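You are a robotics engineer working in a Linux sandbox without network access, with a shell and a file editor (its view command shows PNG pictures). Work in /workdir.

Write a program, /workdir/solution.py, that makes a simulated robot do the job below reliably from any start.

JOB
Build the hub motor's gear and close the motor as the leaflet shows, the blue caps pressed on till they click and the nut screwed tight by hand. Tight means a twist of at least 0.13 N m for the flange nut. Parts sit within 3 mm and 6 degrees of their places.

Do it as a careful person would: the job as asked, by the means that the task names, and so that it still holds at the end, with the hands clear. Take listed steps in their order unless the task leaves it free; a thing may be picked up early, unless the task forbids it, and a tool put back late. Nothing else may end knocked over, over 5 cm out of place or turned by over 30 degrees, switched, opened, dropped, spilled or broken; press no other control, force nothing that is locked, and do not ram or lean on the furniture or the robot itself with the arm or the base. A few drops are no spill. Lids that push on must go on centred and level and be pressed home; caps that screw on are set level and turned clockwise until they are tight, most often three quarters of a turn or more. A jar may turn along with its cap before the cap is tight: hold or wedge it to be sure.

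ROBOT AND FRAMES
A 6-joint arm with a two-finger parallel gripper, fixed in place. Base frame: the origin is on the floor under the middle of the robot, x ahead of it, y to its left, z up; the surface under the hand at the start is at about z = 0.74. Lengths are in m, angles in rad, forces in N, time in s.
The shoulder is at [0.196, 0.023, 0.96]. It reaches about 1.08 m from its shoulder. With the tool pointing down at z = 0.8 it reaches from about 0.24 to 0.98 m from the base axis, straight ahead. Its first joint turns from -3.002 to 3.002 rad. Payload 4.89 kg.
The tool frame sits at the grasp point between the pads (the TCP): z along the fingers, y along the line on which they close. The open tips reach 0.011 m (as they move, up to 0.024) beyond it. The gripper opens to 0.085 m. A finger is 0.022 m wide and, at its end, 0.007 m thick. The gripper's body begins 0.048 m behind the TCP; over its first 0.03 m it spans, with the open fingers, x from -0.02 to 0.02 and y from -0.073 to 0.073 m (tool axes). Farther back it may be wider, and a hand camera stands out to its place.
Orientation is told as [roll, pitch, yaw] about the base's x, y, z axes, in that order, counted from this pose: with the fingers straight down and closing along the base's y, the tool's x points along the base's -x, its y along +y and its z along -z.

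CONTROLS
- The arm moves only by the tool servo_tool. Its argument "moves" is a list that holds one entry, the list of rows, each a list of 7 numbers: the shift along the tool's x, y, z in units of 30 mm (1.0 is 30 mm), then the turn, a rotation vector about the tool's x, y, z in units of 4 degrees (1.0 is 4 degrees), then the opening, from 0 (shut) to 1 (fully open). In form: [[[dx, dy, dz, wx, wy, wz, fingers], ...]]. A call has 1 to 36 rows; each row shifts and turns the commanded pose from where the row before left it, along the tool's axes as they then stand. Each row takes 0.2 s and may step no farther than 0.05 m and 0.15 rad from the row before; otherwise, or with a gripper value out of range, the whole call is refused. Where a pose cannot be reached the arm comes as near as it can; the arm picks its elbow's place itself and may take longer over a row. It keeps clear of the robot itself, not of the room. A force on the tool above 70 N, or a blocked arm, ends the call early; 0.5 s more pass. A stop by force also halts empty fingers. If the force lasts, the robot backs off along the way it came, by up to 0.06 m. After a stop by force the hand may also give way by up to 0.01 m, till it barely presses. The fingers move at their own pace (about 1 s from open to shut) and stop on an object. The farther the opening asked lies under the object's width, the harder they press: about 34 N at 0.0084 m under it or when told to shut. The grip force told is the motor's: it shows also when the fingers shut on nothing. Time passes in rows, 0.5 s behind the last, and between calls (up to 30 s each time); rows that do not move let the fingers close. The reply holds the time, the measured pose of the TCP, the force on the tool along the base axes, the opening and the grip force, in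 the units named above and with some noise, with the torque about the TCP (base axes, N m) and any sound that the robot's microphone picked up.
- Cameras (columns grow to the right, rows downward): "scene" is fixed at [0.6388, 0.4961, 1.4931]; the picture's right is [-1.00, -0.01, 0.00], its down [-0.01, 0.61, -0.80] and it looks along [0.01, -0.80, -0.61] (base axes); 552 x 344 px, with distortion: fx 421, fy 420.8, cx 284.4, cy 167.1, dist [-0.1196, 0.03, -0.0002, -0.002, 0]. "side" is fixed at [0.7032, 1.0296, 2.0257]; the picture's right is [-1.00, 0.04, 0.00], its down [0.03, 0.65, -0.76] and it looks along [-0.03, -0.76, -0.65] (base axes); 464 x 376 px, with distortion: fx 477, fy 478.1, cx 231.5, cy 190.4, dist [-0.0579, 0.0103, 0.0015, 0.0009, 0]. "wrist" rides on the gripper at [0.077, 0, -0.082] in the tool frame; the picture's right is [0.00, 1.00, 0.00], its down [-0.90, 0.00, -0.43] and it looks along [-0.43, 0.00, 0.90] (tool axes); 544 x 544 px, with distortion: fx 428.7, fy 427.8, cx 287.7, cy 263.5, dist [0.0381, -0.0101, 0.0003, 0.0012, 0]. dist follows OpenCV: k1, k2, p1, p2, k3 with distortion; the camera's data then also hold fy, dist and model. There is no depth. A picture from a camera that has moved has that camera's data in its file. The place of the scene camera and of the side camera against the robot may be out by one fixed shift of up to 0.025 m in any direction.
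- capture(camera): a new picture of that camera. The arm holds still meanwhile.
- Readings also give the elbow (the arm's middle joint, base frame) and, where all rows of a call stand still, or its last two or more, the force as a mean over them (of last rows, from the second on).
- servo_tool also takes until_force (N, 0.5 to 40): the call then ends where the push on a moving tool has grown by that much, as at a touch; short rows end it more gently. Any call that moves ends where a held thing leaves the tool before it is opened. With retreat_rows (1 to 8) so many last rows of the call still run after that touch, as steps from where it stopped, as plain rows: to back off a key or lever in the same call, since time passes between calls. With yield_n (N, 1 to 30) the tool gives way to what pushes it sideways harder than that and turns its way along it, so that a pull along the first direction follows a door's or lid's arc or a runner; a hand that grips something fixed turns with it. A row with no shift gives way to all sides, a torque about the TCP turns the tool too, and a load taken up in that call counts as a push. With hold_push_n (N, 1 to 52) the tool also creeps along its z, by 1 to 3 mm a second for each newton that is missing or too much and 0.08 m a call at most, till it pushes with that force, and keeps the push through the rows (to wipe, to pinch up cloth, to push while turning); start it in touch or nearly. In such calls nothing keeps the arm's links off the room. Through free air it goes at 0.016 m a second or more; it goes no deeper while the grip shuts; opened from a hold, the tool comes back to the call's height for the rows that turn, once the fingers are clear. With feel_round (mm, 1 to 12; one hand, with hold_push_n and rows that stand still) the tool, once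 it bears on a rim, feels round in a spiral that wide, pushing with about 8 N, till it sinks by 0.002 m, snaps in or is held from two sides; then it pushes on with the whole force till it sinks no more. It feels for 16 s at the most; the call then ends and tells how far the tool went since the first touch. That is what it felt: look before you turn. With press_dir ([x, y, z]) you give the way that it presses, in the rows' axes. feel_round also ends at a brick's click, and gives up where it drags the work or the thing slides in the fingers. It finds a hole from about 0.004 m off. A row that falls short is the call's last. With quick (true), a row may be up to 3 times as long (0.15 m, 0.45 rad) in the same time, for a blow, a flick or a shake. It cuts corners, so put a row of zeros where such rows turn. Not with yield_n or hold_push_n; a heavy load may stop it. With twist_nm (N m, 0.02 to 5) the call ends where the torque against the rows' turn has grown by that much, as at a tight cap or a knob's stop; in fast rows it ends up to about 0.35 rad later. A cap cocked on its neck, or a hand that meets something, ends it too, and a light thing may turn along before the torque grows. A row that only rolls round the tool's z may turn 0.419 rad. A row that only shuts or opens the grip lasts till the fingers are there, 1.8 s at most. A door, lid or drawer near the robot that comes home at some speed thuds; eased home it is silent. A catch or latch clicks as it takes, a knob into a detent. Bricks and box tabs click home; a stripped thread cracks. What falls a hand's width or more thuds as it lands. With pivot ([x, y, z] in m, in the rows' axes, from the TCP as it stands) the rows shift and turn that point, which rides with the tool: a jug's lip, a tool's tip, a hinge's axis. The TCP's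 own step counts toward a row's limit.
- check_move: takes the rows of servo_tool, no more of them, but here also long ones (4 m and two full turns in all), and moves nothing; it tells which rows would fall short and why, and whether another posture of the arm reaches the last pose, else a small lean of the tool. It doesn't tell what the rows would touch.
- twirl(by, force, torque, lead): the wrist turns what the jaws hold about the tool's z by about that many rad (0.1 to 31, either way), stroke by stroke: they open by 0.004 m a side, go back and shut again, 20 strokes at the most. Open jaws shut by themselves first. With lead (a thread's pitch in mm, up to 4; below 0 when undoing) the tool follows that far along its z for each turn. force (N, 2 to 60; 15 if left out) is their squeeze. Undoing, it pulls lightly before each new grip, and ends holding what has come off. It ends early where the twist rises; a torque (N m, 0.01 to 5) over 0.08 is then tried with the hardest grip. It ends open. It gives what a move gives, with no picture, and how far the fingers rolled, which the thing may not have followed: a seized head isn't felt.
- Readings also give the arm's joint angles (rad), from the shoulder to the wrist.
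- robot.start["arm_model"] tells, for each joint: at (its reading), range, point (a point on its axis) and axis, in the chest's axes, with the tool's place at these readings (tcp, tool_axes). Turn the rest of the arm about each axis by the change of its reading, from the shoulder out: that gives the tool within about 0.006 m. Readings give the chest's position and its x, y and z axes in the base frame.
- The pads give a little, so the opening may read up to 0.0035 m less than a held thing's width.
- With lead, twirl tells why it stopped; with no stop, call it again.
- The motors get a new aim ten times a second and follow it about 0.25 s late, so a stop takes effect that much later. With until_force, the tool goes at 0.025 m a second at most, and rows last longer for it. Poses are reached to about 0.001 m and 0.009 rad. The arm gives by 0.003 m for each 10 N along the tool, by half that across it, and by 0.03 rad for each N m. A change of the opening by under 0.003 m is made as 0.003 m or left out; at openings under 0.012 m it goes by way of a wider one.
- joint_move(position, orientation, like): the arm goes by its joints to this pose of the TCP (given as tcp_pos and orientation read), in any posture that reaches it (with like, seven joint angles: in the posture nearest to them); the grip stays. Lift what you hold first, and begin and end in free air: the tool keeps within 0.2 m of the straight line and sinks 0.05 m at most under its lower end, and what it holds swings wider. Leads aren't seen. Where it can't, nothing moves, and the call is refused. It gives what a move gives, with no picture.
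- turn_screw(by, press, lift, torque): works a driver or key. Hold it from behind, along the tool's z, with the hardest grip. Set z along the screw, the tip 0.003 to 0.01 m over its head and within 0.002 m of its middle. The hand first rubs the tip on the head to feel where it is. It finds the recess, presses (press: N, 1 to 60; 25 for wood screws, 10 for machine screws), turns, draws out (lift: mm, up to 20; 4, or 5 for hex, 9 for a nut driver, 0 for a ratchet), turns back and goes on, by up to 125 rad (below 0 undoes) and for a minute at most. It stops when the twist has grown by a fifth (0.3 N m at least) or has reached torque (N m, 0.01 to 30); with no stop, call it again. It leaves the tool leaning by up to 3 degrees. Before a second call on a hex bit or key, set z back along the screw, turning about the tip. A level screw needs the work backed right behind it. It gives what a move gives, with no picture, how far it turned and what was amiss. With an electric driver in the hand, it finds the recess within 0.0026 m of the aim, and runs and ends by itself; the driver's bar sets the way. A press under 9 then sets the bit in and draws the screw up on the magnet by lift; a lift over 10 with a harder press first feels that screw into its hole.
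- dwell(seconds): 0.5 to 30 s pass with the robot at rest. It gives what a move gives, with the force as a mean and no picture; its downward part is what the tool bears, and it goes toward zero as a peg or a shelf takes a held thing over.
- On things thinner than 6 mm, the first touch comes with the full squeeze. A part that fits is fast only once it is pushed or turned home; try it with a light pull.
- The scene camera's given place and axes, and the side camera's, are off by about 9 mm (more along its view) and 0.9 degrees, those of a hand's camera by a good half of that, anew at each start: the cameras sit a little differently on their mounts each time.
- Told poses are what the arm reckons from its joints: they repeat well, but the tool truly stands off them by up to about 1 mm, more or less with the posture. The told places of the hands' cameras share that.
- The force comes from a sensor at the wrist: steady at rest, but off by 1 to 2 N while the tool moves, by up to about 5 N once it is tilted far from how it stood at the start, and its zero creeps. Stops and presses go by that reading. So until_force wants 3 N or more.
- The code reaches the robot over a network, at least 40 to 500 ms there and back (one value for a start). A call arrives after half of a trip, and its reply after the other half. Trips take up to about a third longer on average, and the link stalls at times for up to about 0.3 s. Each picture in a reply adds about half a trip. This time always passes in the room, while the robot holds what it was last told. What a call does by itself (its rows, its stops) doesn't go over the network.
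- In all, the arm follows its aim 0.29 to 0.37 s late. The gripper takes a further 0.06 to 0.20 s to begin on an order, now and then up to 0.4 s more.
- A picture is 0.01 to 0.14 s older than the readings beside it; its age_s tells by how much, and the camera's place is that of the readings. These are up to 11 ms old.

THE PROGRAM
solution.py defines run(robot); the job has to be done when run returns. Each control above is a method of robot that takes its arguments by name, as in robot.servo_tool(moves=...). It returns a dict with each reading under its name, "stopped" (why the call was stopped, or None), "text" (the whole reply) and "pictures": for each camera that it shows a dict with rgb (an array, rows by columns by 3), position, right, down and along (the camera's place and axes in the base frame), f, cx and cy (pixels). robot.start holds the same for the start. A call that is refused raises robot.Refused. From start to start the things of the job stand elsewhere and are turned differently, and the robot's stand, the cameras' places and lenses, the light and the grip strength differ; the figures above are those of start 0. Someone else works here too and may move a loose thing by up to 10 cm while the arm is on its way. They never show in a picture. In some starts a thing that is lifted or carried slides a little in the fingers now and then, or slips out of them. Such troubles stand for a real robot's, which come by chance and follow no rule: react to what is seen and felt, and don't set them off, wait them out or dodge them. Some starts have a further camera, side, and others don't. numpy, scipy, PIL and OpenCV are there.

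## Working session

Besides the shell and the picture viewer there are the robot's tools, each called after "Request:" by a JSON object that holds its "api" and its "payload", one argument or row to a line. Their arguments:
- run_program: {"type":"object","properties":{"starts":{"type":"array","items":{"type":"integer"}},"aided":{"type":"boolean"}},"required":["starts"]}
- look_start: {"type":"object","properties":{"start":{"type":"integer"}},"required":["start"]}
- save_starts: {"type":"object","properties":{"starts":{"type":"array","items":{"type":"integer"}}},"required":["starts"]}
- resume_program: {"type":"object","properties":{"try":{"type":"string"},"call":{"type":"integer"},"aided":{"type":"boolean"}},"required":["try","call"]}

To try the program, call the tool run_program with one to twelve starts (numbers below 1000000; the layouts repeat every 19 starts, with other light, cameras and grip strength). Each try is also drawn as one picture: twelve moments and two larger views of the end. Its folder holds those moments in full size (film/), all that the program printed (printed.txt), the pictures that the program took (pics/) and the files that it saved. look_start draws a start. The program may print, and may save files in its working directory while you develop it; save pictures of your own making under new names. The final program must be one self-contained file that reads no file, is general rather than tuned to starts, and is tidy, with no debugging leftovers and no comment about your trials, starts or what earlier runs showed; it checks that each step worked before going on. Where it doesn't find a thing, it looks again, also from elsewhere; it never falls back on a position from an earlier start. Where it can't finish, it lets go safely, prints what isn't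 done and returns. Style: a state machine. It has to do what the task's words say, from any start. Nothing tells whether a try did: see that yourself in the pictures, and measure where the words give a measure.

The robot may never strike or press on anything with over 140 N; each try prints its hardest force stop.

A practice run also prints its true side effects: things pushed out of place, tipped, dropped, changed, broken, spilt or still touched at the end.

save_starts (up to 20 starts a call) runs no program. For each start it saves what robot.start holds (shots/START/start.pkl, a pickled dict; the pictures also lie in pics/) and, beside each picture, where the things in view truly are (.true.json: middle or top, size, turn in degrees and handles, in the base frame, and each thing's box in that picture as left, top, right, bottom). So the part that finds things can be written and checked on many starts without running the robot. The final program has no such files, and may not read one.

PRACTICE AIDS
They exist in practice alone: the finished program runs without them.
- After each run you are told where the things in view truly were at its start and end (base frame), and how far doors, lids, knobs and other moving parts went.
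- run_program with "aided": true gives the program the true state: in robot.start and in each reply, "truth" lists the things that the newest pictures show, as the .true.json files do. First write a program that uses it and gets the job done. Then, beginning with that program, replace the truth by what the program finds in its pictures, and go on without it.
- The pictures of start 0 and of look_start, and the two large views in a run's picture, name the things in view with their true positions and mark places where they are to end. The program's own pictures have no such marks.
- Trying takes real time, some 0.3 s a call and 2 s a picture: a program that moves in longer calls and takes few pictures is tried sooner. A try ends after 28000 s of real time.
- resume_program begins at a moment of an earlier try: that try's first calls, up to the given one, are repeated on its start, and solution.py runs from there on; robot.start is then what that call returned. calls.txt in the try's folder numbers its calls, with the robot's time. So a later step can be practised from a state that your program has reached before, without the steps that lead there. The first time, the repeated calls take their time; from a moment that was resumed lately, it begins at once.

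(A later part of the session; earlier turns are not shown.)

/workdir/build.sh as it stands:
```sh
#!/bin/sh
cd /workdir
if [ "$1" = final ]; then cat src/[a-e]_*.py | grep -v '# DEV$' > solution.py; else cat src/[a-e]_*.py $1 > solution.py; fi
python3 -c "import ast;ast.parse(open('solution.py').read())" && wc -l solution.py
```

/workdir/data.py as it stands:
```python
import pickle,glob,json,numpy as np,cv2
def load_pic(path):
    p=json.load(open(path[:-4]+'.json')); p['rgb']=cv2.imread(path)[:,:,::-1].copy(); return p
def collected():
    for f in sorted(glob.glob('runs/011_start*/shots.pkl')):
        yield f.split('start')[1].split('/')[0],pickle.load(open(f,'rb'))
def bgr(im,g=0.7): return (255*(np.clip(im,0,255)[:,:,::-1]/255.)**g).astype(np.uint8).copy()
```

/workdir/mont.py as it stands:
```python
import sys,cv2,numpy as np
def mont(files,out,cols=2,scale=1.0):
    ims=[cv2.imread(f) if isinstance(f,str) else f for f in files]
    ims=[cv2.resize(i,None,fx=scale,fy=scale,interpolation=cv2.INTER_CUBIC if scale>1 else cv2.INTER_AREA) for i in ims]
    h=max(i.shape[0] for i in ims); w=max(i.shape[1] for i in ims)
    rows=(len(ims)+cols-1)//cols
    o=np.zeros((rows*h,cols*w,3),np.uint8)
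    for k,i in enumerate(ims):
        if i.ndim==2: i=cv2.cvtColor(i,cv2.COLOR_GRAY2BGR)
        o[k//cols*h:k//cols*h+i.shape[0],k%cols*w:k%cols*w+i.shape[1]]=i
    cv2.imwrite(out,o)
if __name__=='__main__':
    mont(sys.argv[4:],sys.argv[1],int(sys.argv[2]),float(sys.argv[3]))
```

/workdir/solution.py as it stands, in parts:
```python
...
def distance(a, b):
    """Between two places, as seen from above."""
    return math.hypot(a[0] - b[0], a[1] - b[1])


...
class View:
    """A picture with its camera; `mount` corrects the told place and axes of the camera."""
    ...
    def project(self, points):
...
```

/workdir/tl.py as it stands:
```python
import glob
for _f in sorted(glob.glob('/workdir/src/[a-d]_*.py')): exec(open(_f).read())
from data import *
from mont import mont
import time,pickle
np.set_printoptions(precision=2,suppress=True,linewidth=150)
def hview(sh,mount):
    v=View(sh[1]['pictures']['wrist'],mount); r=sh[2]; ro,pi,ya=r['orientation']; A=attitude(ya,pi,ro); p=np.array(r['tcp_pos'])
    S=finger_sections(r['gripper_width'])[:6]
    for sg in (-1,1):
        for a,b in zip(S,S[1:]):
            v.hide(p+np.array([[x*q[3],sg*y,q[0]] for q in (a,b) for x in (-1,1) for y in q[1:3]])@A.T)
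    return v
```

```bash
cd /workdir && ./build.sh final && python3 chk.py; grep -c 'DEV\|log(\|truth' solution.py; cp solution.py sol_final_a.py; python3 - <<'E'
import re
s=open('solution.py').read()
print('triple blanks', [s[:m.start()].count('\n') for m in re.finditer(r'\n\n\n\n',s)], 'trailing ws', [i+1 for i,l in enumerate(s.split('\n')) if l!=l.rstrip()])
E
```

```text
1560 solution.py
undefined set()
unused ['run'] []
self.? set()
long []
0
triple blanks [] trailing ws []
```

Request:
{"api": "run_program", "payload": {
  "starts": [101,102,103,104,105,106,107,108,109,110,111,112]
}}

```text
start 101: the program ran to its end; ended at 748 s after 364 calls; force stops 0; side effects: none; picture: runs/035_start101/film.png
truly, at the start (base frame, m): planet carrier middle [0.769, 0.086, 0.754], turned 33.0 degrees; sun gear middle [0.682, -0.119, 0.751], turned -41.0 degrees; planet gear middle [0.773, -0.179, 0.746], turned -109.0 degrees; planet gear middle [0.777, -0.092, 0.746], turned -102.0 degrees; planet gear middle [0.934, -0.134, 0.746], turned 169.0 degrees; ring gear middle [0.445, -0.33, 0.746], turned -15.0 degrees; motor cover middle [0.315, -0.494, 0.763], turned -112.0 degrees; axle spacer middle [0.593, -0.142, 0.746], turned 81.0 degrees; pin cap middle [0.584, -0.05, 0.745], turned 117.0 degrees; pin cap middle [0.66, -0.051, 0.745], turned -120.0 degrees; pin cap middle [0.644, 0.018, 0.745], turned 13.0 degrees; flange nut middle [0.543, -0.195, 0.747], turned -156.0 degrees
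truly, at the end (base frame, m): planet carrier middle [0.617, -0.254, 0.82], turned -15.0 degrees; sun gear middle [0.615, -0.262, 0.826], turned -59.0 degrees; planet gear middle [0.637, -0.283, 0.821], turned -139.0 degrees; planet gear middle [0.623, -0.233, 0.821], turned 159.0 degrees; planet gear middle [0.587, -0.27, 0.821], turned -168.0 degrees; ring gear middle [0.615, -0.262, 0.822], turned 15.0 degrees; motor cover middle [0.616, -0.261, 0.838], turned -78.0 degrees; axle spacer middle [0.615, -0.262, 0.866], turned 101.0 degrees; pin cap middle [0.637, -0.283, 0.833], turned 80.0 degrees; pin cap middle [0.623, -0.233, 0.833], turned 133.0 degrees; pin cap middle [0.586, -0.27, 0.833], turned 27.0 degrees; flange nut middle [0.615, -0.261, 0.879], turned -144.0 degrees; hub motor leaflet middle [0.733, -0.572, 0.873], turned -139.0 degrees
The gear is built and the motor is closed.

start 102: the program ran to its end; ended at 1188 s after 476 calls; force stops 0; side effects: none; picture: runs/035_start102/film.png
truly, at the start (base frame, m): planet carrier middle [0.902, -0.205, 0.754], turned -164.0 degrees; sun gear middle [0.815, -0.113, 0.751], turned 164.0 degrees; planet gear middle [0.773, -0.027, 0.746], turned 151.0 degrees; planet gear middle [1.038, 0.034, 0.746], turned 91.0 degrees; planet gear middle [1.015, -0.176, 0.746], turned 36.0 degrees; ring gear middle [0.609, -0.413, 0.746], turned 27.0 degrees; motor cover middle [0.489, -0.55, 0.763], turned -5.0 degrees; axle spacer middle [0.502, -0.238, 0.746], turned -67.0 degrees; pin cap middle [0.705, -0.112, 0.745], turned 68.0 degrees; pin cap middle [0.826, -0.011, 0.745], turned 53.0 degrees; pin cap middle [0.844, -0.083, 0.745], turned 130.0 degrees; flange nut middle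 [0.555, -0.31, 0.747], turned -38.0 degrees
truly, at the end (base frame, m): planet carrier middle [0.727, -0.302, 0.82], turned -135.0 degrees; sun gear middle [0.722, -0.297, 0.826], turned 140.0 degrees; planet gear middle [0.743, -0.318, 0.821], turned 106.0 degrees; planet gear middle [0.729, -0.268, 0.821], turned -5.0 degrees; planet gear middle [0.693, -0.305, 0.821], turned 61.0 degrees; ring gear middle [0.721, -0.298, 0.822], turned 53.0 degrees; motor cover middle [0.722, -0.297, 0.838], turned 24.0 degrees; axle spacer middle [0.721, -0.296, 0.866], turned -61.0 degrees; flange nut middle [0.721, -0.297, 0.879], turned -22.0 degrees; hub motor leaflet middle [0.943, -0.553, 0.873], turned -142.0 degrees
planet carrier: stopped on the way: stopped in row 5: the held thing left the tool; the commanded pose is now the measured one
planet gear 2: the fingers closed to 0.0000 m
planet gear 2: it slid in the fingers
planet gear 3: what was seen lies out of reach
ring gear: stopped on the way: stopped in row 5: the held thing left the tool; the commanded pose is now the measured one
The gear is built and the motor is closed.

start 103: the program ran to its end; ended at 899 s after 379 calls; force stops 0; side effects: none; picture: runs/035_start103/film.png
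truly, at the start (base frame, m): planet carrier middle [0.881, -0.19, 0.754], turned -32.0 degrees; sun gear middle [0.718, -0.105, 0.751], turned 70.0 degrees; planet gear middle [0.899, -0.043, 0.746], turned -152.0 degrees; planet gear middle [0.801, 0.079, 0.746], turned 59.0 degrees; planet gear middle [0.983, -0.159, 0.746], turned -153.0 degrees; ring gear middle [0.561, -0.491, 0.746], turned 52.0 degrees; motor cover middle [0.55, -0.181, 0.763], turned 107.0 degrees; axle spacer middle [0.368, -0.388, 0.746], turned -88.0 degrees; pin cap middle [0.746, -0.157, 0.745], turned 62.0 degrees; pin cap middle [0.857, -0.08, 0.745], turned -158.0 degrees; pin cap middle [0.781, -0.038, 0.745], turned -1.0 degrees; flange nut middle [0.485, -0.345, 0.747], turned -30.0 degrees
truly, at the end (base frame, m): planet carrier middle [0.688, -0.254, 0.82], turned -15.0 degrees; sun gear middle [0.686, -0.262, 0.826], turned 55.0 degrees; planet gear middle [0.694, -0.233, 0.821], turned 104.0 degrees; planet gear middle [0.657, -0.269, 0.821], turned 68.0 degrees; planet gear middle [0.707, -0.282, 0.821], turned 170.0 degrees; ring gear middle [0.686, -0.261, 0.822], turned 16.0 degrees; motor cover middle [0.686, -0.261, 0.838], turned 107.0 degrees; axle spacer middle [0.686, -0.261, 0.866], turned -58.0 degrees; pin cap middle [0.707, -0.283, 0.833], turned 131.0 degrees; pin cap middle [0.693, -0.233, 0.833], turned 105.0 degrees; pin cap middle [0.657, -0.27, 0.833], turned 15.0 degrees; flange nut middle [0.686, -0.261, 0.879], turned -24.0 degrees; hub motor leaflet middle [0.864, -0.502, 0.873], turned -127.0 degrees
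sun gear: the fingers closed to 0.0000 m
The gear is built and the motor is closed.

start 104: the program ran to its end; ended at 838 s after 385 calls; force stops 0; side effects: none; picture: runs/035_start104/film.png
truly, at the start (base frame, m): planet carrier middle [0.92, -0.143, 0.754], turned 53.0 degrees; sun gear middle [0.75, -0.092, 0.751], turned -59.0 degrees; planet gear middle [0.883, -0.04, 0.746], turned -2.0 degrees; planet gear middle [1.014, -0.066, 0.746], turned -81.0 degrees; planet gear middle [1.011, 0.065, 0.746], turned -105.0 degrees; ring gear middle [0.581, -0.448, 0.746], turned 6.0 degrees; motor cover middle [0.498, -0.644, 0.763], turned 161.0 degrees; axle spacer middle [0.5, -0.329, 0.746], turned -85.0 degrees; pin cap middle [0.642, -0.171, 0.745], turned -143.0 degrees; pin cap middle [0.745, 0.003, 0.745], turned -99.0 degrees; pin cap middle [0.858, 0.063, 0.745], turned 179.0 degrees; flange nut middle [0.798, -0.143, 0.747], turned -113.0 degrees
truly, at the end (base frame, m): planet carrier middle [0.759, -0.253, 0.82], turned -15.0 degrees; sun gear middle [0.757, -0.261, 0.826], turned -74.0 degrees; planet gear middle [0.778, -0.283, 0.821], turned -47.0 degrees; planet gear middle [0.765, -0.233, 0.821], turned 175.0 degrees; planet gear middle [0.729, -0.269, 0.821], turned -91.0 degrees; ring gear middle [0.757, -0.262, 0.822], turned 30.0 degrees; motor cover middle [0.756, -0.262, 0.838], turned -167.0 degrees; axle spacer middle [0.757, -0.262, 0.866], turned -69.0 degrees; pin cap middle [0.778, -0.282, 0.833], turned -168.0 degrees; pin cap middle [0.765, -0.232, 0.833], turned 154.0 degrees; pin cap middle [0.728, -0.269, 0.833], turned -173.0 degrees; flange nut middle [0.757, -0.261, 0.879], turned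 -19.0 degrees; hub motor leaflet middle [0.944, -0.554, 0.873], turned -142.0 degrees
ring gear: it lies off centre
The gear is built and the motor is closed.

start 105: the program ran to its end; ended at 820 s after 375 calls; force stops 0; side effects: none; picture: runs/035_start105/film.png
truly, at the start (base frame, m): planet carrier middle [0.862, -0.306, 0.754], turned 127.0 degrees; sun gear middle [0.593, -0.208, 0.751], turned -99.0 degrees; planet gear middle [0.793, -0.12, 0.746], turned -152.0 degrees; planet gear middle [0.824, 0.052, 0.746], turned -30.0 degrees; planet gear middle [0.978, -0.15, 0.746], turned -128.0 degrees; ring gear middle [0.56, -0.473, 0.746], turned -150.0 degrees; motor cover middle [0.339, -0.587, 0.763], turned 32.0 degrees; axle spacer middle [0.75, -0.348, 0.746], turned -75.0 degrees; pin cap middle [0.668, -0.152, 0.745], turned -118.0 degrees; pin cap middle [0.79, -0.042, 0.745], turned -96.0 degrees; pin cap middle [0.708, -0.084, 0.745], turned 106.0 degrees; flange nut middle [0.322, -0.355, 0.747], turned 43.0 degrees
truly, at the end (base frame, m): planet carrier middle [0.643, -0.3, 0.82], turned 105.0 degrees; sun gear middle [0.651, -0.297, 0.826], turned -80.0 degrees; planet gear middle [0.672, -0.318, 0.821], turned 171.0 degrees; planet gear middle [0.622, -0.305, 0.821], turned -21.0 degrees; planet gear middle [0.658, -0.268, 0.821], turned 141.0 degrees; ring gear middle [0.65, -0.297, 0.822], turned 175.0 degrees; motor cover middle [0.651, -0.297, 0.838], turned 73.0 degrees; axle spacer middle [0.651, -0.297, 0.866], turned -87.0 degrees; pin cap middle [0.672, -0.319, 0.833], turned 168.0 degrees; pin cap middle [0.622, -0.305, 0.833], turned -84.0 degrees; pin cap middle [0.658, -0.268,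 0.833], turned 9.0 degrees; flange nut middle [0.651, -0.297, 0.879], turned 64.0 degrees; hub motor leaflet middle [0.937, -0.488, 0.873], turned -139.0 degrees
The gear is built and the motor is closed.

start 106: the program ran to its end; ended at 894 s after 373 calls; force stops 0; side effects: none; picture: runs/035_start106/film.png
truly, at the start (base frame, m): planet carrier middle [0.708, -0.051, 0.754], turned -47.0 degrees; sun gear middle [0.633, -0.094, 0.751], turned -157.0 degrees; planet gear middle [0.869, -0.086, 0.746], turned -151.0 degrees; planet gear middle [0.794, 0.003, 0.746], turned 165.0 degrees; planet gear middle [0.989, -0.136, 0.746], turned -132.0 degrees; ring gear middle [0.508, -0.441, 0.746], turned -26.0 degrees; motor cover middle [0.291, -0.475, 0.763], turned 105.0 degrees; axle spacer middle [0.685, -0.168, 0.746], turned 14.0 degrees; pin cap middle [0.587, -0.199, 0.745], turned -30.0 degrees; pin cap middle [0.662, 0.027, 0.745], turned -83.0 degrees; pin cap middle [0.769, 0.071, 0.745], turned 48.0 degrees; flange nut middle [0.455, -0.306, 0.747], turned 157.0 degrees
truly, at the end (base frame, m): planet carrier middle [0.656, -0.303, 0.82], turned -135.0 degrees; sun gear middle [0.65, -0.297, 0.826], turned -176.0 degrees; planet gear middle [0.671, -0.318, 0.821], turned -170.0 degrees; planet gear middle [0.658, -0.268, 0.821], turned 82.0 degrees; planet gear middle [0.622, -0.305, 0.821], turned -92.0 degrees; ring gear middle [0.65, -0.297, 0.822], turned 10.0 degrees; motor cover middle [0.65, -0.297, 0.838], turned 146.0 degrees; axle spacer middle [0.651, -0.297, 0.866], turned 108.0 degrees; pin cap middle [0.671, -0.318, 0.833], turned -36.0 degrees; pin cap middle [0.658, -0.268, 0.833], turned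 173.0 degrees; pin cap middle [0.621, -0.305, 0.833], turned 56.0 degrees; flange nut middle [0.651, -0.297, 0.879], turned 179.0 degrees; hub motor leaflet middle [0.864, -0.506, 0.873], turned -147.0 degrees
ring gear: it lies off centre
The gear is built and the motor is closed.

start 107: the program ran to its end; ended at 1018 s after 431 calls; force stops 0; side effects: none; picture: runs/035_start107/film.png
truly, at the start (base frame, m): planet carrier middle [0.879, -0.203, 0.754], turned -46.0 degrees; sun gear middle [0.72, -0.149, 0.751], turned 98.0 degrees; planet gear middle [0.735, -0.222, 0.746], turned 48.0 degrees; planet gear middle [0.897, -0.042, 0.746], turned 80.0 degrees; planet gear middle [0.954, -0.092, 0.746], turned -61.0 degrees; ring gear middle [0.505, -0.473, 0.746], turned 130.0 degrees; motor cover middle [0.287, -0.522, 0.763], turned -101.0 degrees; axle spacer middle [0.455, -0.642, 0.746], turned -170.0 degrees; pin cap middle [0.559, -0.256, 0.745], turned -112.0 degrees; pin cap middle [0.692, -0.089, 0.745], turned 23.0 degrees; pin cap middle [0.646, -0.067, 0.745], turned 95.0 degrees; flange nut middle [0.404, -0.335, 0.747], turned 176.0 degrees
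truly, at the end (base frame, m): planet carrier middle [0.657, -0.303, 0.82], turned -135.0 degrees; sun gear middle [0.651, -0.297, 0.826], turned 88.0 degrees; planet gear middle [0.673, -0.318, 0.821], turned 130.0 degrees; planet gear middle [0.659, -0.268, 0.821], turned 21.0 degrees; planet gear middle [0.622, -0.305, 0.821], turned -37.0 degrees; ring gear middle [0.651, -0.297, 0.822], turned 165.0 degrees; motor cover middle [0.651, -0.297, 0.838], turned -72.0 degrees; axle spacer middle [0.651, -0.297, 0.866], turned -137.0 degrees; pin cap middle [0.672, -0.318, 0.833], turned -126.0 degrees; pin cap middle [0.658, -0.268, 0.833], turned -74.0 degrees; pin cap middle [0.622, -0.305, 0.833], turned 117.0 degrees; flange nut middle [0.651, -0.297, 0.879], turned -176.0 degrees; hub motor leaflet middle [0.832, -0.554, 0.873], turned -139.0 degrees
planet gear 2: stopped on the way: stopped in row 16: the held thing left the tool; the commanded pose is now the measured one
ring gear: it lies off centre
motor cover: it slid in the fingers
The gear is built and the motor is closed.

start 108: the program ran to its end; ended at 786 s after 351 calls; force stops 0; side effects: none; picture: runs/035_start108/film.png
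truly, at the start (base frame, m): planet carrier middle [0.608, -0.122, 0.754], turned 100.0 degrees; sun gear middle [0.846, -0.165, 0.751], turned -23.0 degrees; planet gear middle [0.794, -0.101, 0.746], turned -5.0 degrees; planet gear middle [0.828, 0.051, 0.746], turned -7.0 degrees; planet gear middle [0.866, -0.048, 0.746], turned -152.0 degrees; ring gear middle [0.574, -0.39, 0.746], turned 140.0 degrees; motor cover middle [0.433, -0.539, 0.763], turned -150.0 degrees; axle spacer middle [0.524, -0.198, 0.746], turned 73.0 degrees; pin cap middle [0.687, -0.054, 0.745], turned 27.0 degrees; pin cap middle [0.736, -0.031, 0.745], turned 135.0 degrees; pin cap middle [0.778, 0.077, 0.745], turned -143.0 degrees; flange nut middle [0.445, -0.241, 0.747], turned -76.0 degrees
truly, at the end (base frame, m): planet carrier middle [0.678, -0.264, 0.82], turned 105.0 degrees; sun gear middle [0.686, -0.262, 0.826], turned -33.0 degrees; planet gear middle [0.707, -0.283, 0.821], turned -41.0 degrees; planet gear middle [0.657, -0.269, 0.821], turned 9.0 degrees; planet gear middle [0.694, -0.232, 0.821], turned 112.0 degrees; ring gear middle [0.687, -0.262, 0.822], turned 168.0 degrees; motor cover middle [0.686, -0.262, 0.838], turned -120.0 degrees; axle spacer middle [0.686, -0.262, 0.866], turned 73.0 degrees; pin cap middle [0.707, -0.283, 0.833], turned -10.0 degrees; pin cap middle [0.693, -0.232, 0.833], turned 30.0 degrees; flange nut middle [0.686, -0.261, 0.879], turned -53.0 degrees; hub motor leaflet middle [0.97, -0.443, 0.873], turned -119.0 degrees
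ring gear: it lies off centre
The gear is built and the motor is closed.

start 109: the program ran to its end; ended at 920 s after 372 calls; force stops 0; side effects: none; picture: runs/035_start109/film.png
truly, at the start (base frame, m): planet carrier middle [0.794, 0.201, 0.754], turned -20.0 degrees; sun gear middle [0.569, 0.036, 0.751], turned 138.0 degrees; planet gear middle [0.77, -0.065, 0.746], turned -22.0 degrees; planet gear middle [0.745, 0.082, 0.746], turned 53.0 degrees; planet gear middle [0.905, 0.001, 0.746], turned 88.0 degrees; ring gear middle [0.459, -0.306, 0.746], turned -55.0 degrees; motor cover middle [0.282, -0.398, 0.763], turned 151.0 degrees; axle spacer middle [0.389, -0.151, 0.746], turned 53.0 degrees; pin cap middle [0.482, -0.073, 0.745], turned -97.0 degrees; pin cap middle [0.592, -0.003, 0.745], turned 160.0 degrees; pin cap middle [0.68, 0.049, 0.745], turned -59.0 degrees; flange nut middle [0.265, -0.174, 0.747], turned -71.0 degrees; hub motor leaflet middle [0.786, -0.402, 0.873], turned -129.0 degrees
truly, at the end (base frame, m): planet carrier middle [0.586, -0.161, 0.82], turned -135.0 degrees; sun gear middle [0.58, -0.156, 0.826], turned 112.0 degrees; planet gear middle [0.601, -0.177, 0.821], turned -59.0 degrees; planet gear middle [0.588, -0.127, 0.821], turned -60.0 degrees; planet gear middle [0.551, -0.163, 0.821], turned 103.0 degrees; ring gear middle [0.58, -0.156, 0.822], turned -27.0 degrees; motor cover middle [0.58, -0.155, 0.838], turned -165.0 degrees; axle spacer middle [0.579, -0.155, 0.866], turned 59.0 degrees; pin cap middle [0.601, -0.177, 0.833], turned -134.0 degrees; pin cap middle [0.588, -0.127, 0.833], turned 33.0 degrees; pin cap middle [0.551, -0.163, 0.833], turned -50.0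 degrees; flange nut middle [0.58, -0.155, 0.879], turned -46.0 degrees; hub motor leaflet middle [0.786, -0.402, 0.873], turned -129.0 degrees
flange nut: the fingers closed to 0.0000 m
The gear is built and the motor is closed.

start 110: the program ran to its end; ended at 920 s after 406 calls; force stops 0; side effects: none; picture: runs/035_start110/film.png
truly, at the start (base frame, m): planet carrier middle [0.792, -0.074, 0.754], turned 137.0 degrees; sun gear middle [0.636, -0.1, 0.751], turned -132.0 degrees; planet gear middle [0.7, 0.004, 0.746], turned -146.0 degrees; planet gear middle [0.653, 0.058, 0.746], turned -145.0 degrees; planet gear middle [0.802, 0.065, 0.746], turned -150.0 degrees; ring gear middle [0.509, -0.394, 0.746], turned -136.0 degrees; motor cover middle [0.339, -0.331, 0.763], turned 145.0 degrees; axle spacer middle [0.477, -0.264, 0.746], turned 29.0 degrees; pin cap middle [0.4, -0.076, 0.745], turned -79.0 degrees; pin cap middle [0.529, -0.05, 0.745], turned 32.0 degrees; pin cap middle [0.671, 0.154, 0.745], turned -176.0 degrees; flange nut middle [0.385, -0.138, 0.747], turned -97.0 degrees
truly, at the end (base frame, m): planet carrier middle [0.536, -0.193, 0.82], turned 105.0 degrees; sun gear middle [0.544, -0.191, 0.826], turned -63.0 degrees; planet gear middle [0.565, -0.212, 0.821], turned 171.0 degrees; planet gear middle [0.552, -0.162, 0.821], turned 103.0 degrees; planet gear middle [0.516, -0.199, 0.821], turned -142.0 degrees; ring gear middle [0.544, -0.191, 0.822], turned -169.0 degrees; motor cover middle [0.544, -0.191, 0.838], turned 164.0 degrees; axle spacer middle [0.544, -0.191, 0.866], turned -21.0 degrees; pin cap middle [0.552, -0.162, 0.833], turned -168.0 degrees; pin cap middle [0.565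, -0.212, 0.833], turned 24.0 degrees; pin cap middle [0.515, -0.199, 0.833], turned -175.0 degrees; flange nut middle [0.545, -0.191, 0.879], turned -79.0 degrees; hub motor leaflet middle [0.679, -0.502, 0.873], turned -130.0 degrees
sun gear: it slid in the fingers
motor cover: it slid in the fingers
axle spacer: it slid in the fingers
The gear is built and the motor is closed.

start 111: the program ran to its end; ended at 852 s after 357 calls; force stops 0; side effects: none; picture: runs/035_start111/film.png
truly, at the start (base frame, m): planet carrier middle [0.856, 0.05, 0.754], turned -48.0 degrees; sun gear middle [0.814, -0.249, 0.751], turned -89.0 degrees; planet gear middle [0.847, -0.106, 0.746], turned 114.0 degrees; planet gear middle [0.91, -0.068, 0.746], turned 154.0 degrees; planet gear middle [0.949, -0.144, 0.746], turned 72.0 degrees; ring gear middle [0.633, -0.556, 0.746], turned -103.0 degrees; motor cover middle [0.453, -0.477, 0.763], turned -57.0 degrees; axle spacer middle [0.711, -0.208, 0.746], turned 151.0 degrees; pin cap middle [0.698, -0.126, 0.745], turned -98.0 degrees; pin cap middle [0.811, -0.136, 0.745], turned -50.0 degrees; pin cap middle [0.83, -0.025, 0.745], turned -4.0 degrees; flange nut middle [0.513, -0.282, 0.747], turned 38.0 degrees
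truly, at the end (base frame, m): planet carrier middle [0.692, -0.338, 0.82], turned -135.0 degrees; sun gear middle [0.686, -0.333, 0.826], turned -103.0 degrees; planet gear middle [0.707, -0.354, 0.821], turned 89.0 degrees; planet gear middle [0.658, -0.34, 0.821], turned -163.0 degrees; planet gear middle [0.694, -0.304, 0.821], turned -26.0 degrees; ring gear middle [0.686, -0.332, 0.822], turned -80.0 degrees; motor cover middle [0.686, -0.332, 0.838], turned -33.0 degrees; axle spacer middle [0.687, -0.332, 0.866], turned -101.0 degrees; pin cap middle [0.707, -0.354, 0.833], turned -127.0 degrees; pin cap middle [0.694, -0.304, 0.833], turned -148.0 degrees; pin cap middle [0.657, -0.34, 0.833], turned 11.0 degrees; flange nut middle [0.686, -0.332, 0.879], turned 28.0 degrees; hub motor leaflet middle [0.916, -0.591, 0.873], turned -127.0 degrees
ring gear: it lies off centre
The gear is built and the motor is closed.

start 112: the program ran to its end; ended at 795 s after 377 calls; force stops 0; side effects: none; picture: runs/035_start112/film.png
truly, at the start (base frame, m): planet carrier middle [0.91, -0.126, 0.754], turned 161.0 degrees; sun gear middle [0.669, -0.014, 0.751], turned 136.0 degrees; planet gear middle [0.812, 0.072, 0.746], turned -115.0 degrees; planet gear middle [0.979, 0.114, 0.746], turned 8.0 degrees; planet gear middle [1.007, -0.035, 0.746], turned 60.0 degrees; ring gear middle [0.563, -0.441, 0.746], turned 43.0 degrees; motor cover middle [0.358, -0.358, 0.763], turned -76.0 degrees; axle spacer middle [0.539, -0.316, 0.746], turned -161.0 degrees; pin cap middle [0.727, -0.072, 0.745], turned 180.0 degrees; pin cap middle [0.775, -0.054, 0.745], turned 32.0 degrees; pin cap middle [0.761, 0.118, 0.745], turned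 -131.0 degrees; flange nut middle [0.568, -0.113, 0.747], turned 134.0 degrees
truly, at the end (base frame, m): planet carrier middle [0.679, -0.192, 0.82], turned 105.0 degrees; sun gear middle [0.686, -0.19, 0.826], turned 127.0 degrees; planet gear middle [0.707, -0.212, 0.821], turned -167.0 degrees; planet gear middle [0.658, -0.198, 0.821], turned 15.0 degrees; planet gear middle [0.695, -0.162, 0.821], turned -44.0 degrees; ring gear middle [0.686, -0.191, 0.822], turned 11.0 degrees; motor cover middle [0.686, -0.191, 0.838], turned -41.0 degrees; axle spacer middle [0.686, -0.191, 0.866], turned -148.0 degrees; pin cap middle [0.708, -0.212, 0.833], turned -97.0 degrees; pin cap middle [0.694, -0.161, 0.833], turned -67.0 degrees; pin cap middle [0.657, -0.198, 0.833], turned -123.0 degrees; flange nut middle [0.686, -0.191, 0.879], turned 129.0 degrees; hub motor leaflet middle [0.88, -0.439, 0.873], turned -134.0 degrees
The gear is built and the motor is closed.
```

```bash
cd /workdir && cmp solution.py sol_final_a.py && cmp solution.py runs/035_start112/solution.py && echo same && python3 - <<'E'
import glob,json,cv2,numpy as np
exec(open('tl.py').read())
M={101:(.615,-.262),102:(.721,-.297),103:(.686,-.261),104:(.757,-.262),105:(.651,-.297),106:(.65,-.297),107:(.651,-.297),108:(.686,-.262),109:(.58,-.155),110:(.544,-.191),111:(.686,-.332),112:(.686,-.191)}
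def crop(f,p,r=0.075):
    v=View(load_pic(f)); x,y=v.project(p).round().astype(int); h=int(r*430/np.linalg.norm(v.origin-p))
    im=cv2.copyMakeBorder(v.rgb[...,::-1].copy(),300,300,300,300,0)
    return cv2.resize(im[y+300-h:y+300+h,x+300-h:x+300+h],(200,200),interpolation=cv2.INTER_AREA)
A,B=[],[]
for s,m in M.items():
    fs=sorted(glob.glob(f'runs/035_start{s}/pics/*_wrist.png'),key=lambda f:int(f.split('/')[-1].split('_')[0]))
    p=np.array([*m,0.83]); best=None
    for f in fs:
        v=View(load_pic(f))
        if distance(v.origin,p)<0.13 and 1.03<v.origin[2]<1.075:
            c=crop(f,p).astype(int)
            blue=((c[...,0]>1.6*c[...,1])&(c[...,0]>2.2*c[...,2])&(c[...,0]>70))[45:155,45:155].sum()
            if blue>450: best=f
    a=crop(best,p); b=crop(fs[-1],p+[0,0,0.02])
    for im in (a,b): cv2.putText(im,str(s),(3,14),0,0.5,(0,255,255))
    A.append(a); B.append(b)
cv2.imwrite('v/a.png',np.vstack([np.hstack(A[:6]),np.hstack(B[:6]),np.hstack(A[6:]),np.hstack(B[6:])]))
E
tail -14 runs/035_start112/calls.txt | tr '\n' ';'
```

```text
same
364 621.9 s servo_tool;365 623.3 s servo_tool;366 686.9 s twirl;367 748.2 s twirl;368 781.5 s twirl;369 783.6 s servo_tool;370 785.1 s servo_tool;371 786.8 s servo_tool;372 788.3 s servo_tool;373 789.6 s servo_tool;374 791.6 s servo_tool;375 793.1 s servo_tool;376 793.2 s capture;377 795.4 s servo_tool;Traceback (most recent call last):
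  File "<stdin>", line 15, in <module>
  File "<stdin>", line 7, in crop
cv2.error: OpenCV(4.12.0) /io/opencv/modules/imgproc/src/resize.cpp:4208: error: (-215:Assertion failed) !ssize.empty() in function 'resize'
```

View /workdir/v/a.png

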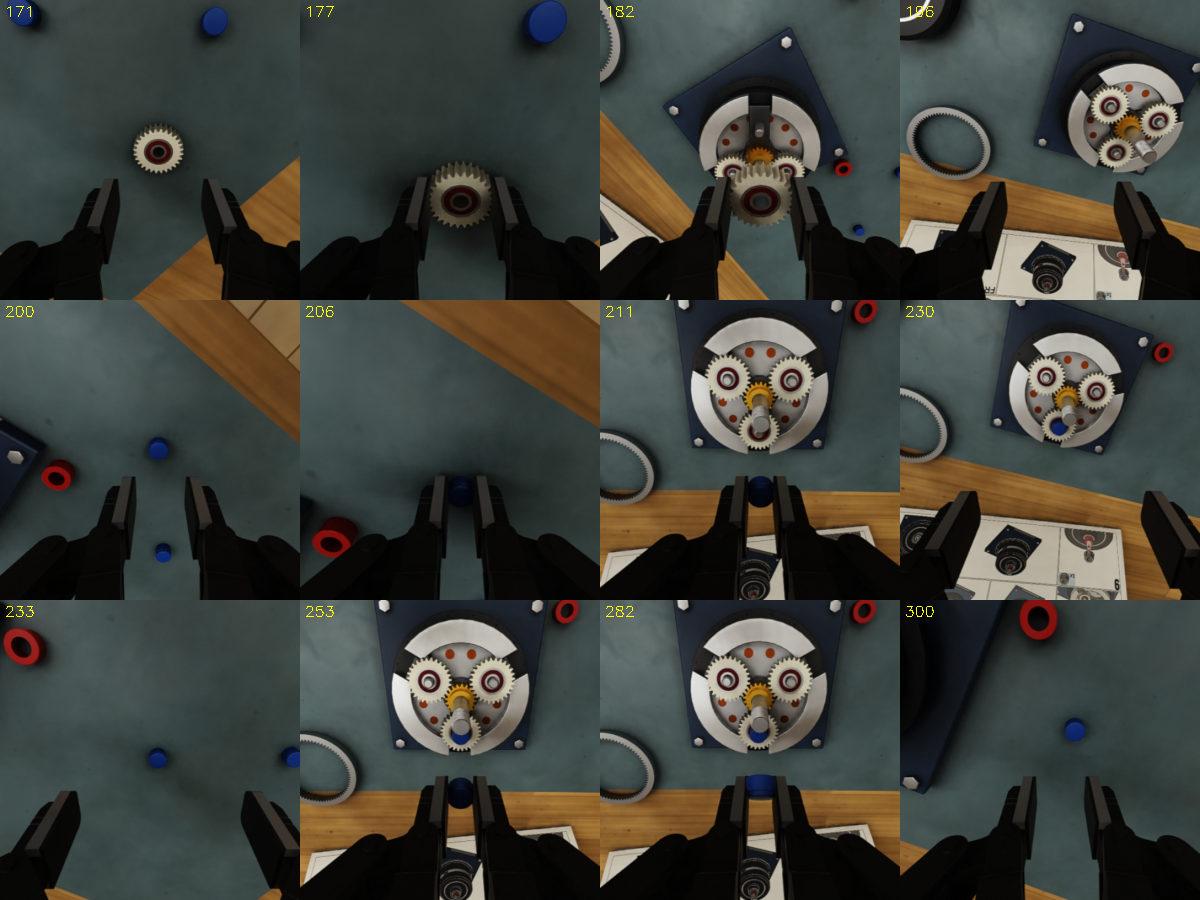

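View /workdir/runs/035_start102/film.png

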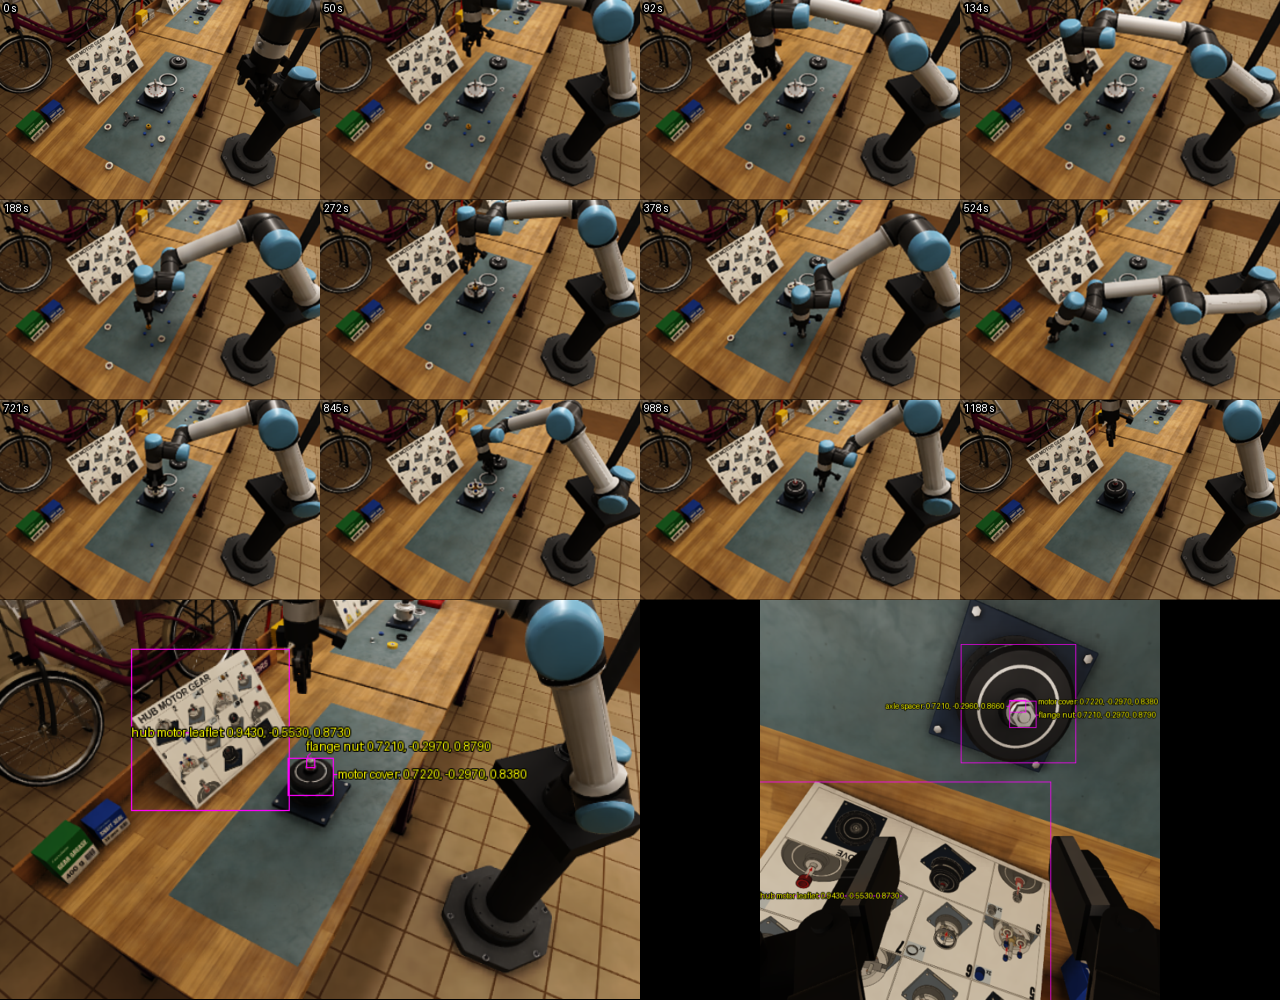

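```bash
cd /workdir && python3 - <<'E'
import glob,json,cv2,numpy as np
exec(open('tl.py').read())
M={101:(.615,-.262),102:(.721,-.297),103:(.686,-.261),104:(.757,-.262),105:(.651,-.297),106:(.65,-.297),107:(.651,-.297),108:(.686,-.262),109:(.58,-.155),110:(.544,-.191),111:(.686,-.332),112:(.686,-.191)}
def crop(f,p,r=0.075):
    v=View(load_pic(f)); x,y=v.project(p); h=r*430/np.linalg.norm(v.origin-p); k=100/h
    return cv2.warpAffine(v.rgb[...,::-1].copy(),np.array([[k,0,100-k*x],[0,k,100-k*y]]),(200,200))
A,B=[],[]
for s,m in M.items():
    fs=sorted(glob.glob(f'runs/035_start{s}/pics/*_wrist.png'),key=lambda f:int(f.split('/')[-1].split('_')[0]))
    p=np.array([*m,0.83]); best=None
    for f in fs:
        v=View(load_pic(f))
        if distance(v.origin,p)<0.15 and 1.03<v.origin[2]<1.075:
            c=crop(f,p).astype(int)
            blue=((c[...,0]>1.6*c[...,1])&(c[...,0]>2.2*c[...,2])&(c[...,0]>70))[45:155,45:155].sum()
            if blue>450: best=f
    a=crop(best,p); b=crop(fs[-1],p+[0,0,0.02])
    for im in (a,b): cv2.putText(im,str(s),(3,14),0,0.5,(0,255,255))
    A.append(a); B.append(b)
cv2.imwrite('v/b.png',np.vstack([np.hstack(A[:6]),np.hstack(B[:6]),np.hstack(A[6:]),np.hstack(B[6:])]))
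E
cat > solution.py <<'E'
def run(robot):
    print(robot.start["stopped"], robot.start["orientation"], robot.start["ft_torque"])
    r = robot.servo_tool(moves=[[[0, 0, 0, 0, 0, 0, 0]] * 4])
    print("shut", r["gripper_width"], r["orientation"][2], r["ft_torque"][2])
    for _ in range(14):
        r = robot.servo_tool(moves=[[[0, 0, 0, 0, 0, 0.25, 0]] + [[0, 0, 0, 0, 0, 0, 0]] * 3])
        print(r["orientation"][2], r["ft_torque"][2], r["gripper_width"], "crack" in r["text"])
        if abs(r["ft_torque"][2]) > 0.22:
            break
E
```

```text
(no output)
```

Request:
{"api": "resume_program", "payload": {
  "try": "035_start112",
  "call": 368,
  "aided": true
}}

```text
start 112: the program ran to its end; ended at 788 s after 4 calls; force stops 0; side effects: hm nut is still touched; picture: runs/036_start112/film.png
truly, at the start (base frame, m): planet carrier middle [0.91, -0.126, 0.754], turned 161.0 degrees; sun gear middle [0.669, -0.014, 0.751], turned 136.0 degrees; planet gear middle [0.812, 0.072, 0.746], turned -115.0 degrees; planet gear middle [0.979, 0.114, 0.746], turned 8.0 degrees; planet gear middle [1.007, -0.035, 0.746], turned 60.0 degrees; ring gear middle [0.563, -0.441, 0.746], turned 43.0 degrees; motor cover middle [0.358, -0.358, 0.763], turned -76.0 degrees; axle spacer middle [0.539, -0.316, 0.746], turned -161.0 degrees; pin cap middle [0.727, -0.072, 0.745], turned 180.0 degrees; pin cap middle [0.775, -0.054, 0.745], turned 32.0 degrees; pin cap middle [0.761, 0.118, 0.745], turned -131.0 degrees; flange nut middle [0.568, -0.113, 0.747], turned 134.0 degrees
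truly, at the end (base frame, m): planet carrier middle [0.679, -0.192, 0.82], turned 105.0 degrees; sun gear middle [0.686, -0.19, 0.826], turned 127.0 degrees; planet gear middle [0.707, -0.212, 0.821], turned -167.0 degrees; planet gear middle [0.658, -0.198, 0.821], turned 15.0 degrees; planet gear middle [0.695, -0.162, 0.821], turned -44.0 degrees; ring gear middle [0.686, -0.191, 0.822], turned 11.0 degrees; motor cover middle [0.686, -0.191, 0.838], turned -41.0 degrees; axle spacer middle [0.686, -0.191, 0.866], turned -148.0 degrees; pin cap middle [0.708, -0.212, 0.833], turned -97.0 degrees; pin cap middle [0.694, -0.161, 0.833], turned -67.0 degrees; pin cap middle [0.657, -0.198, 0.833], turned -123.0 degrees; flange nut middle [0.686, -0.191, 0.879], turned 129.0 degrees; hub motor leaflet middle [0.88, -0.439, 0.873], turned -134.0 degrees
the twist at the wrist rose to the torque asked for [-0.003, 0.009, -0.347] [0.04, -0.03, 0.0]
shut 0.0192 -0.349 -0.05
-0.362 0.13 0.0189 False
-0.374 0.18 0.0192 False
-0.391 0.23 0.0192 False
```

```bash
cd /workdir && cp sol_final_a.py solution.py && cmp solution.py runs/035_start112/solution.py && echo restored
```

```text
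restored
```

View /workdir/v/b.png

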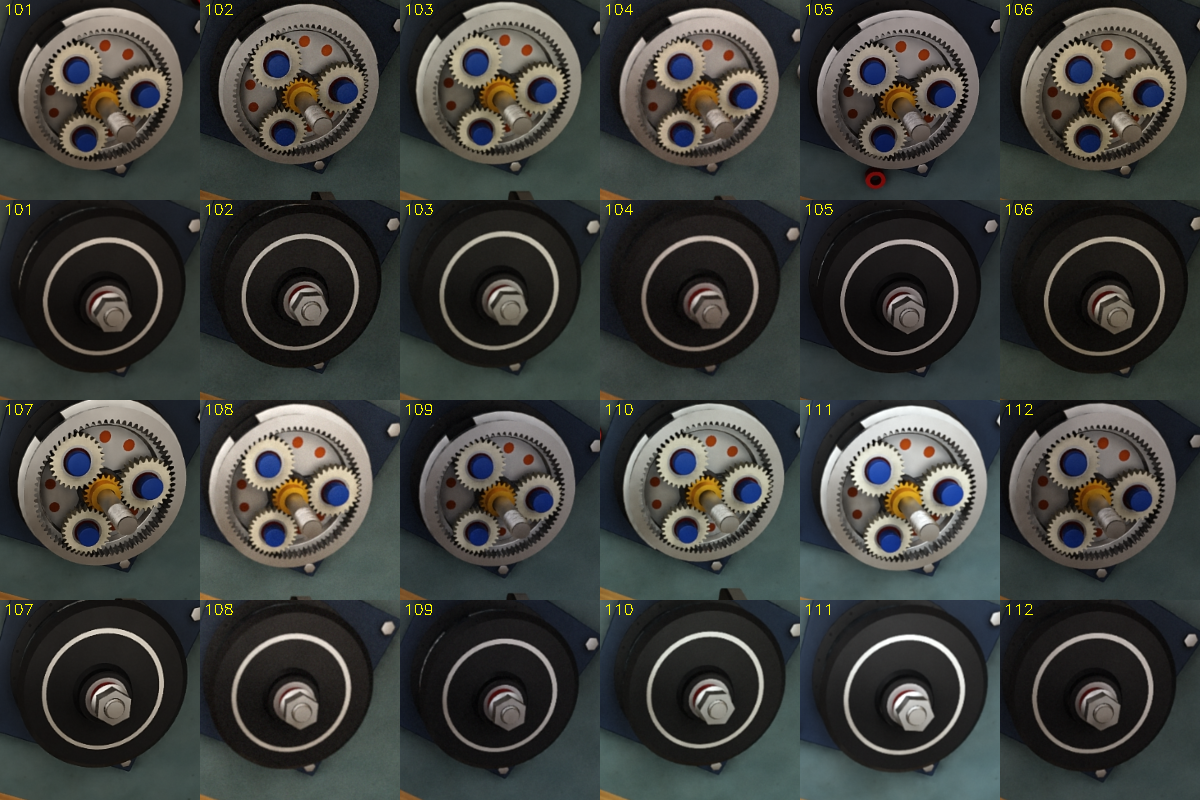

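```bash
cd /workdir && cmp solution.py runs/035_start112/solution.py && echo "identical to the tested file" && python3 -m py_compile solution.py && echo compiles && wc -l solution.py && grep -nE "truth|open\(|pickle|imwrite|imread|DEV" solution.py || echo "no file access or debugging leftovers"
```

```text
identical to the tested file
compiles
1560 solution.py
no file access or debugging leftovers
```

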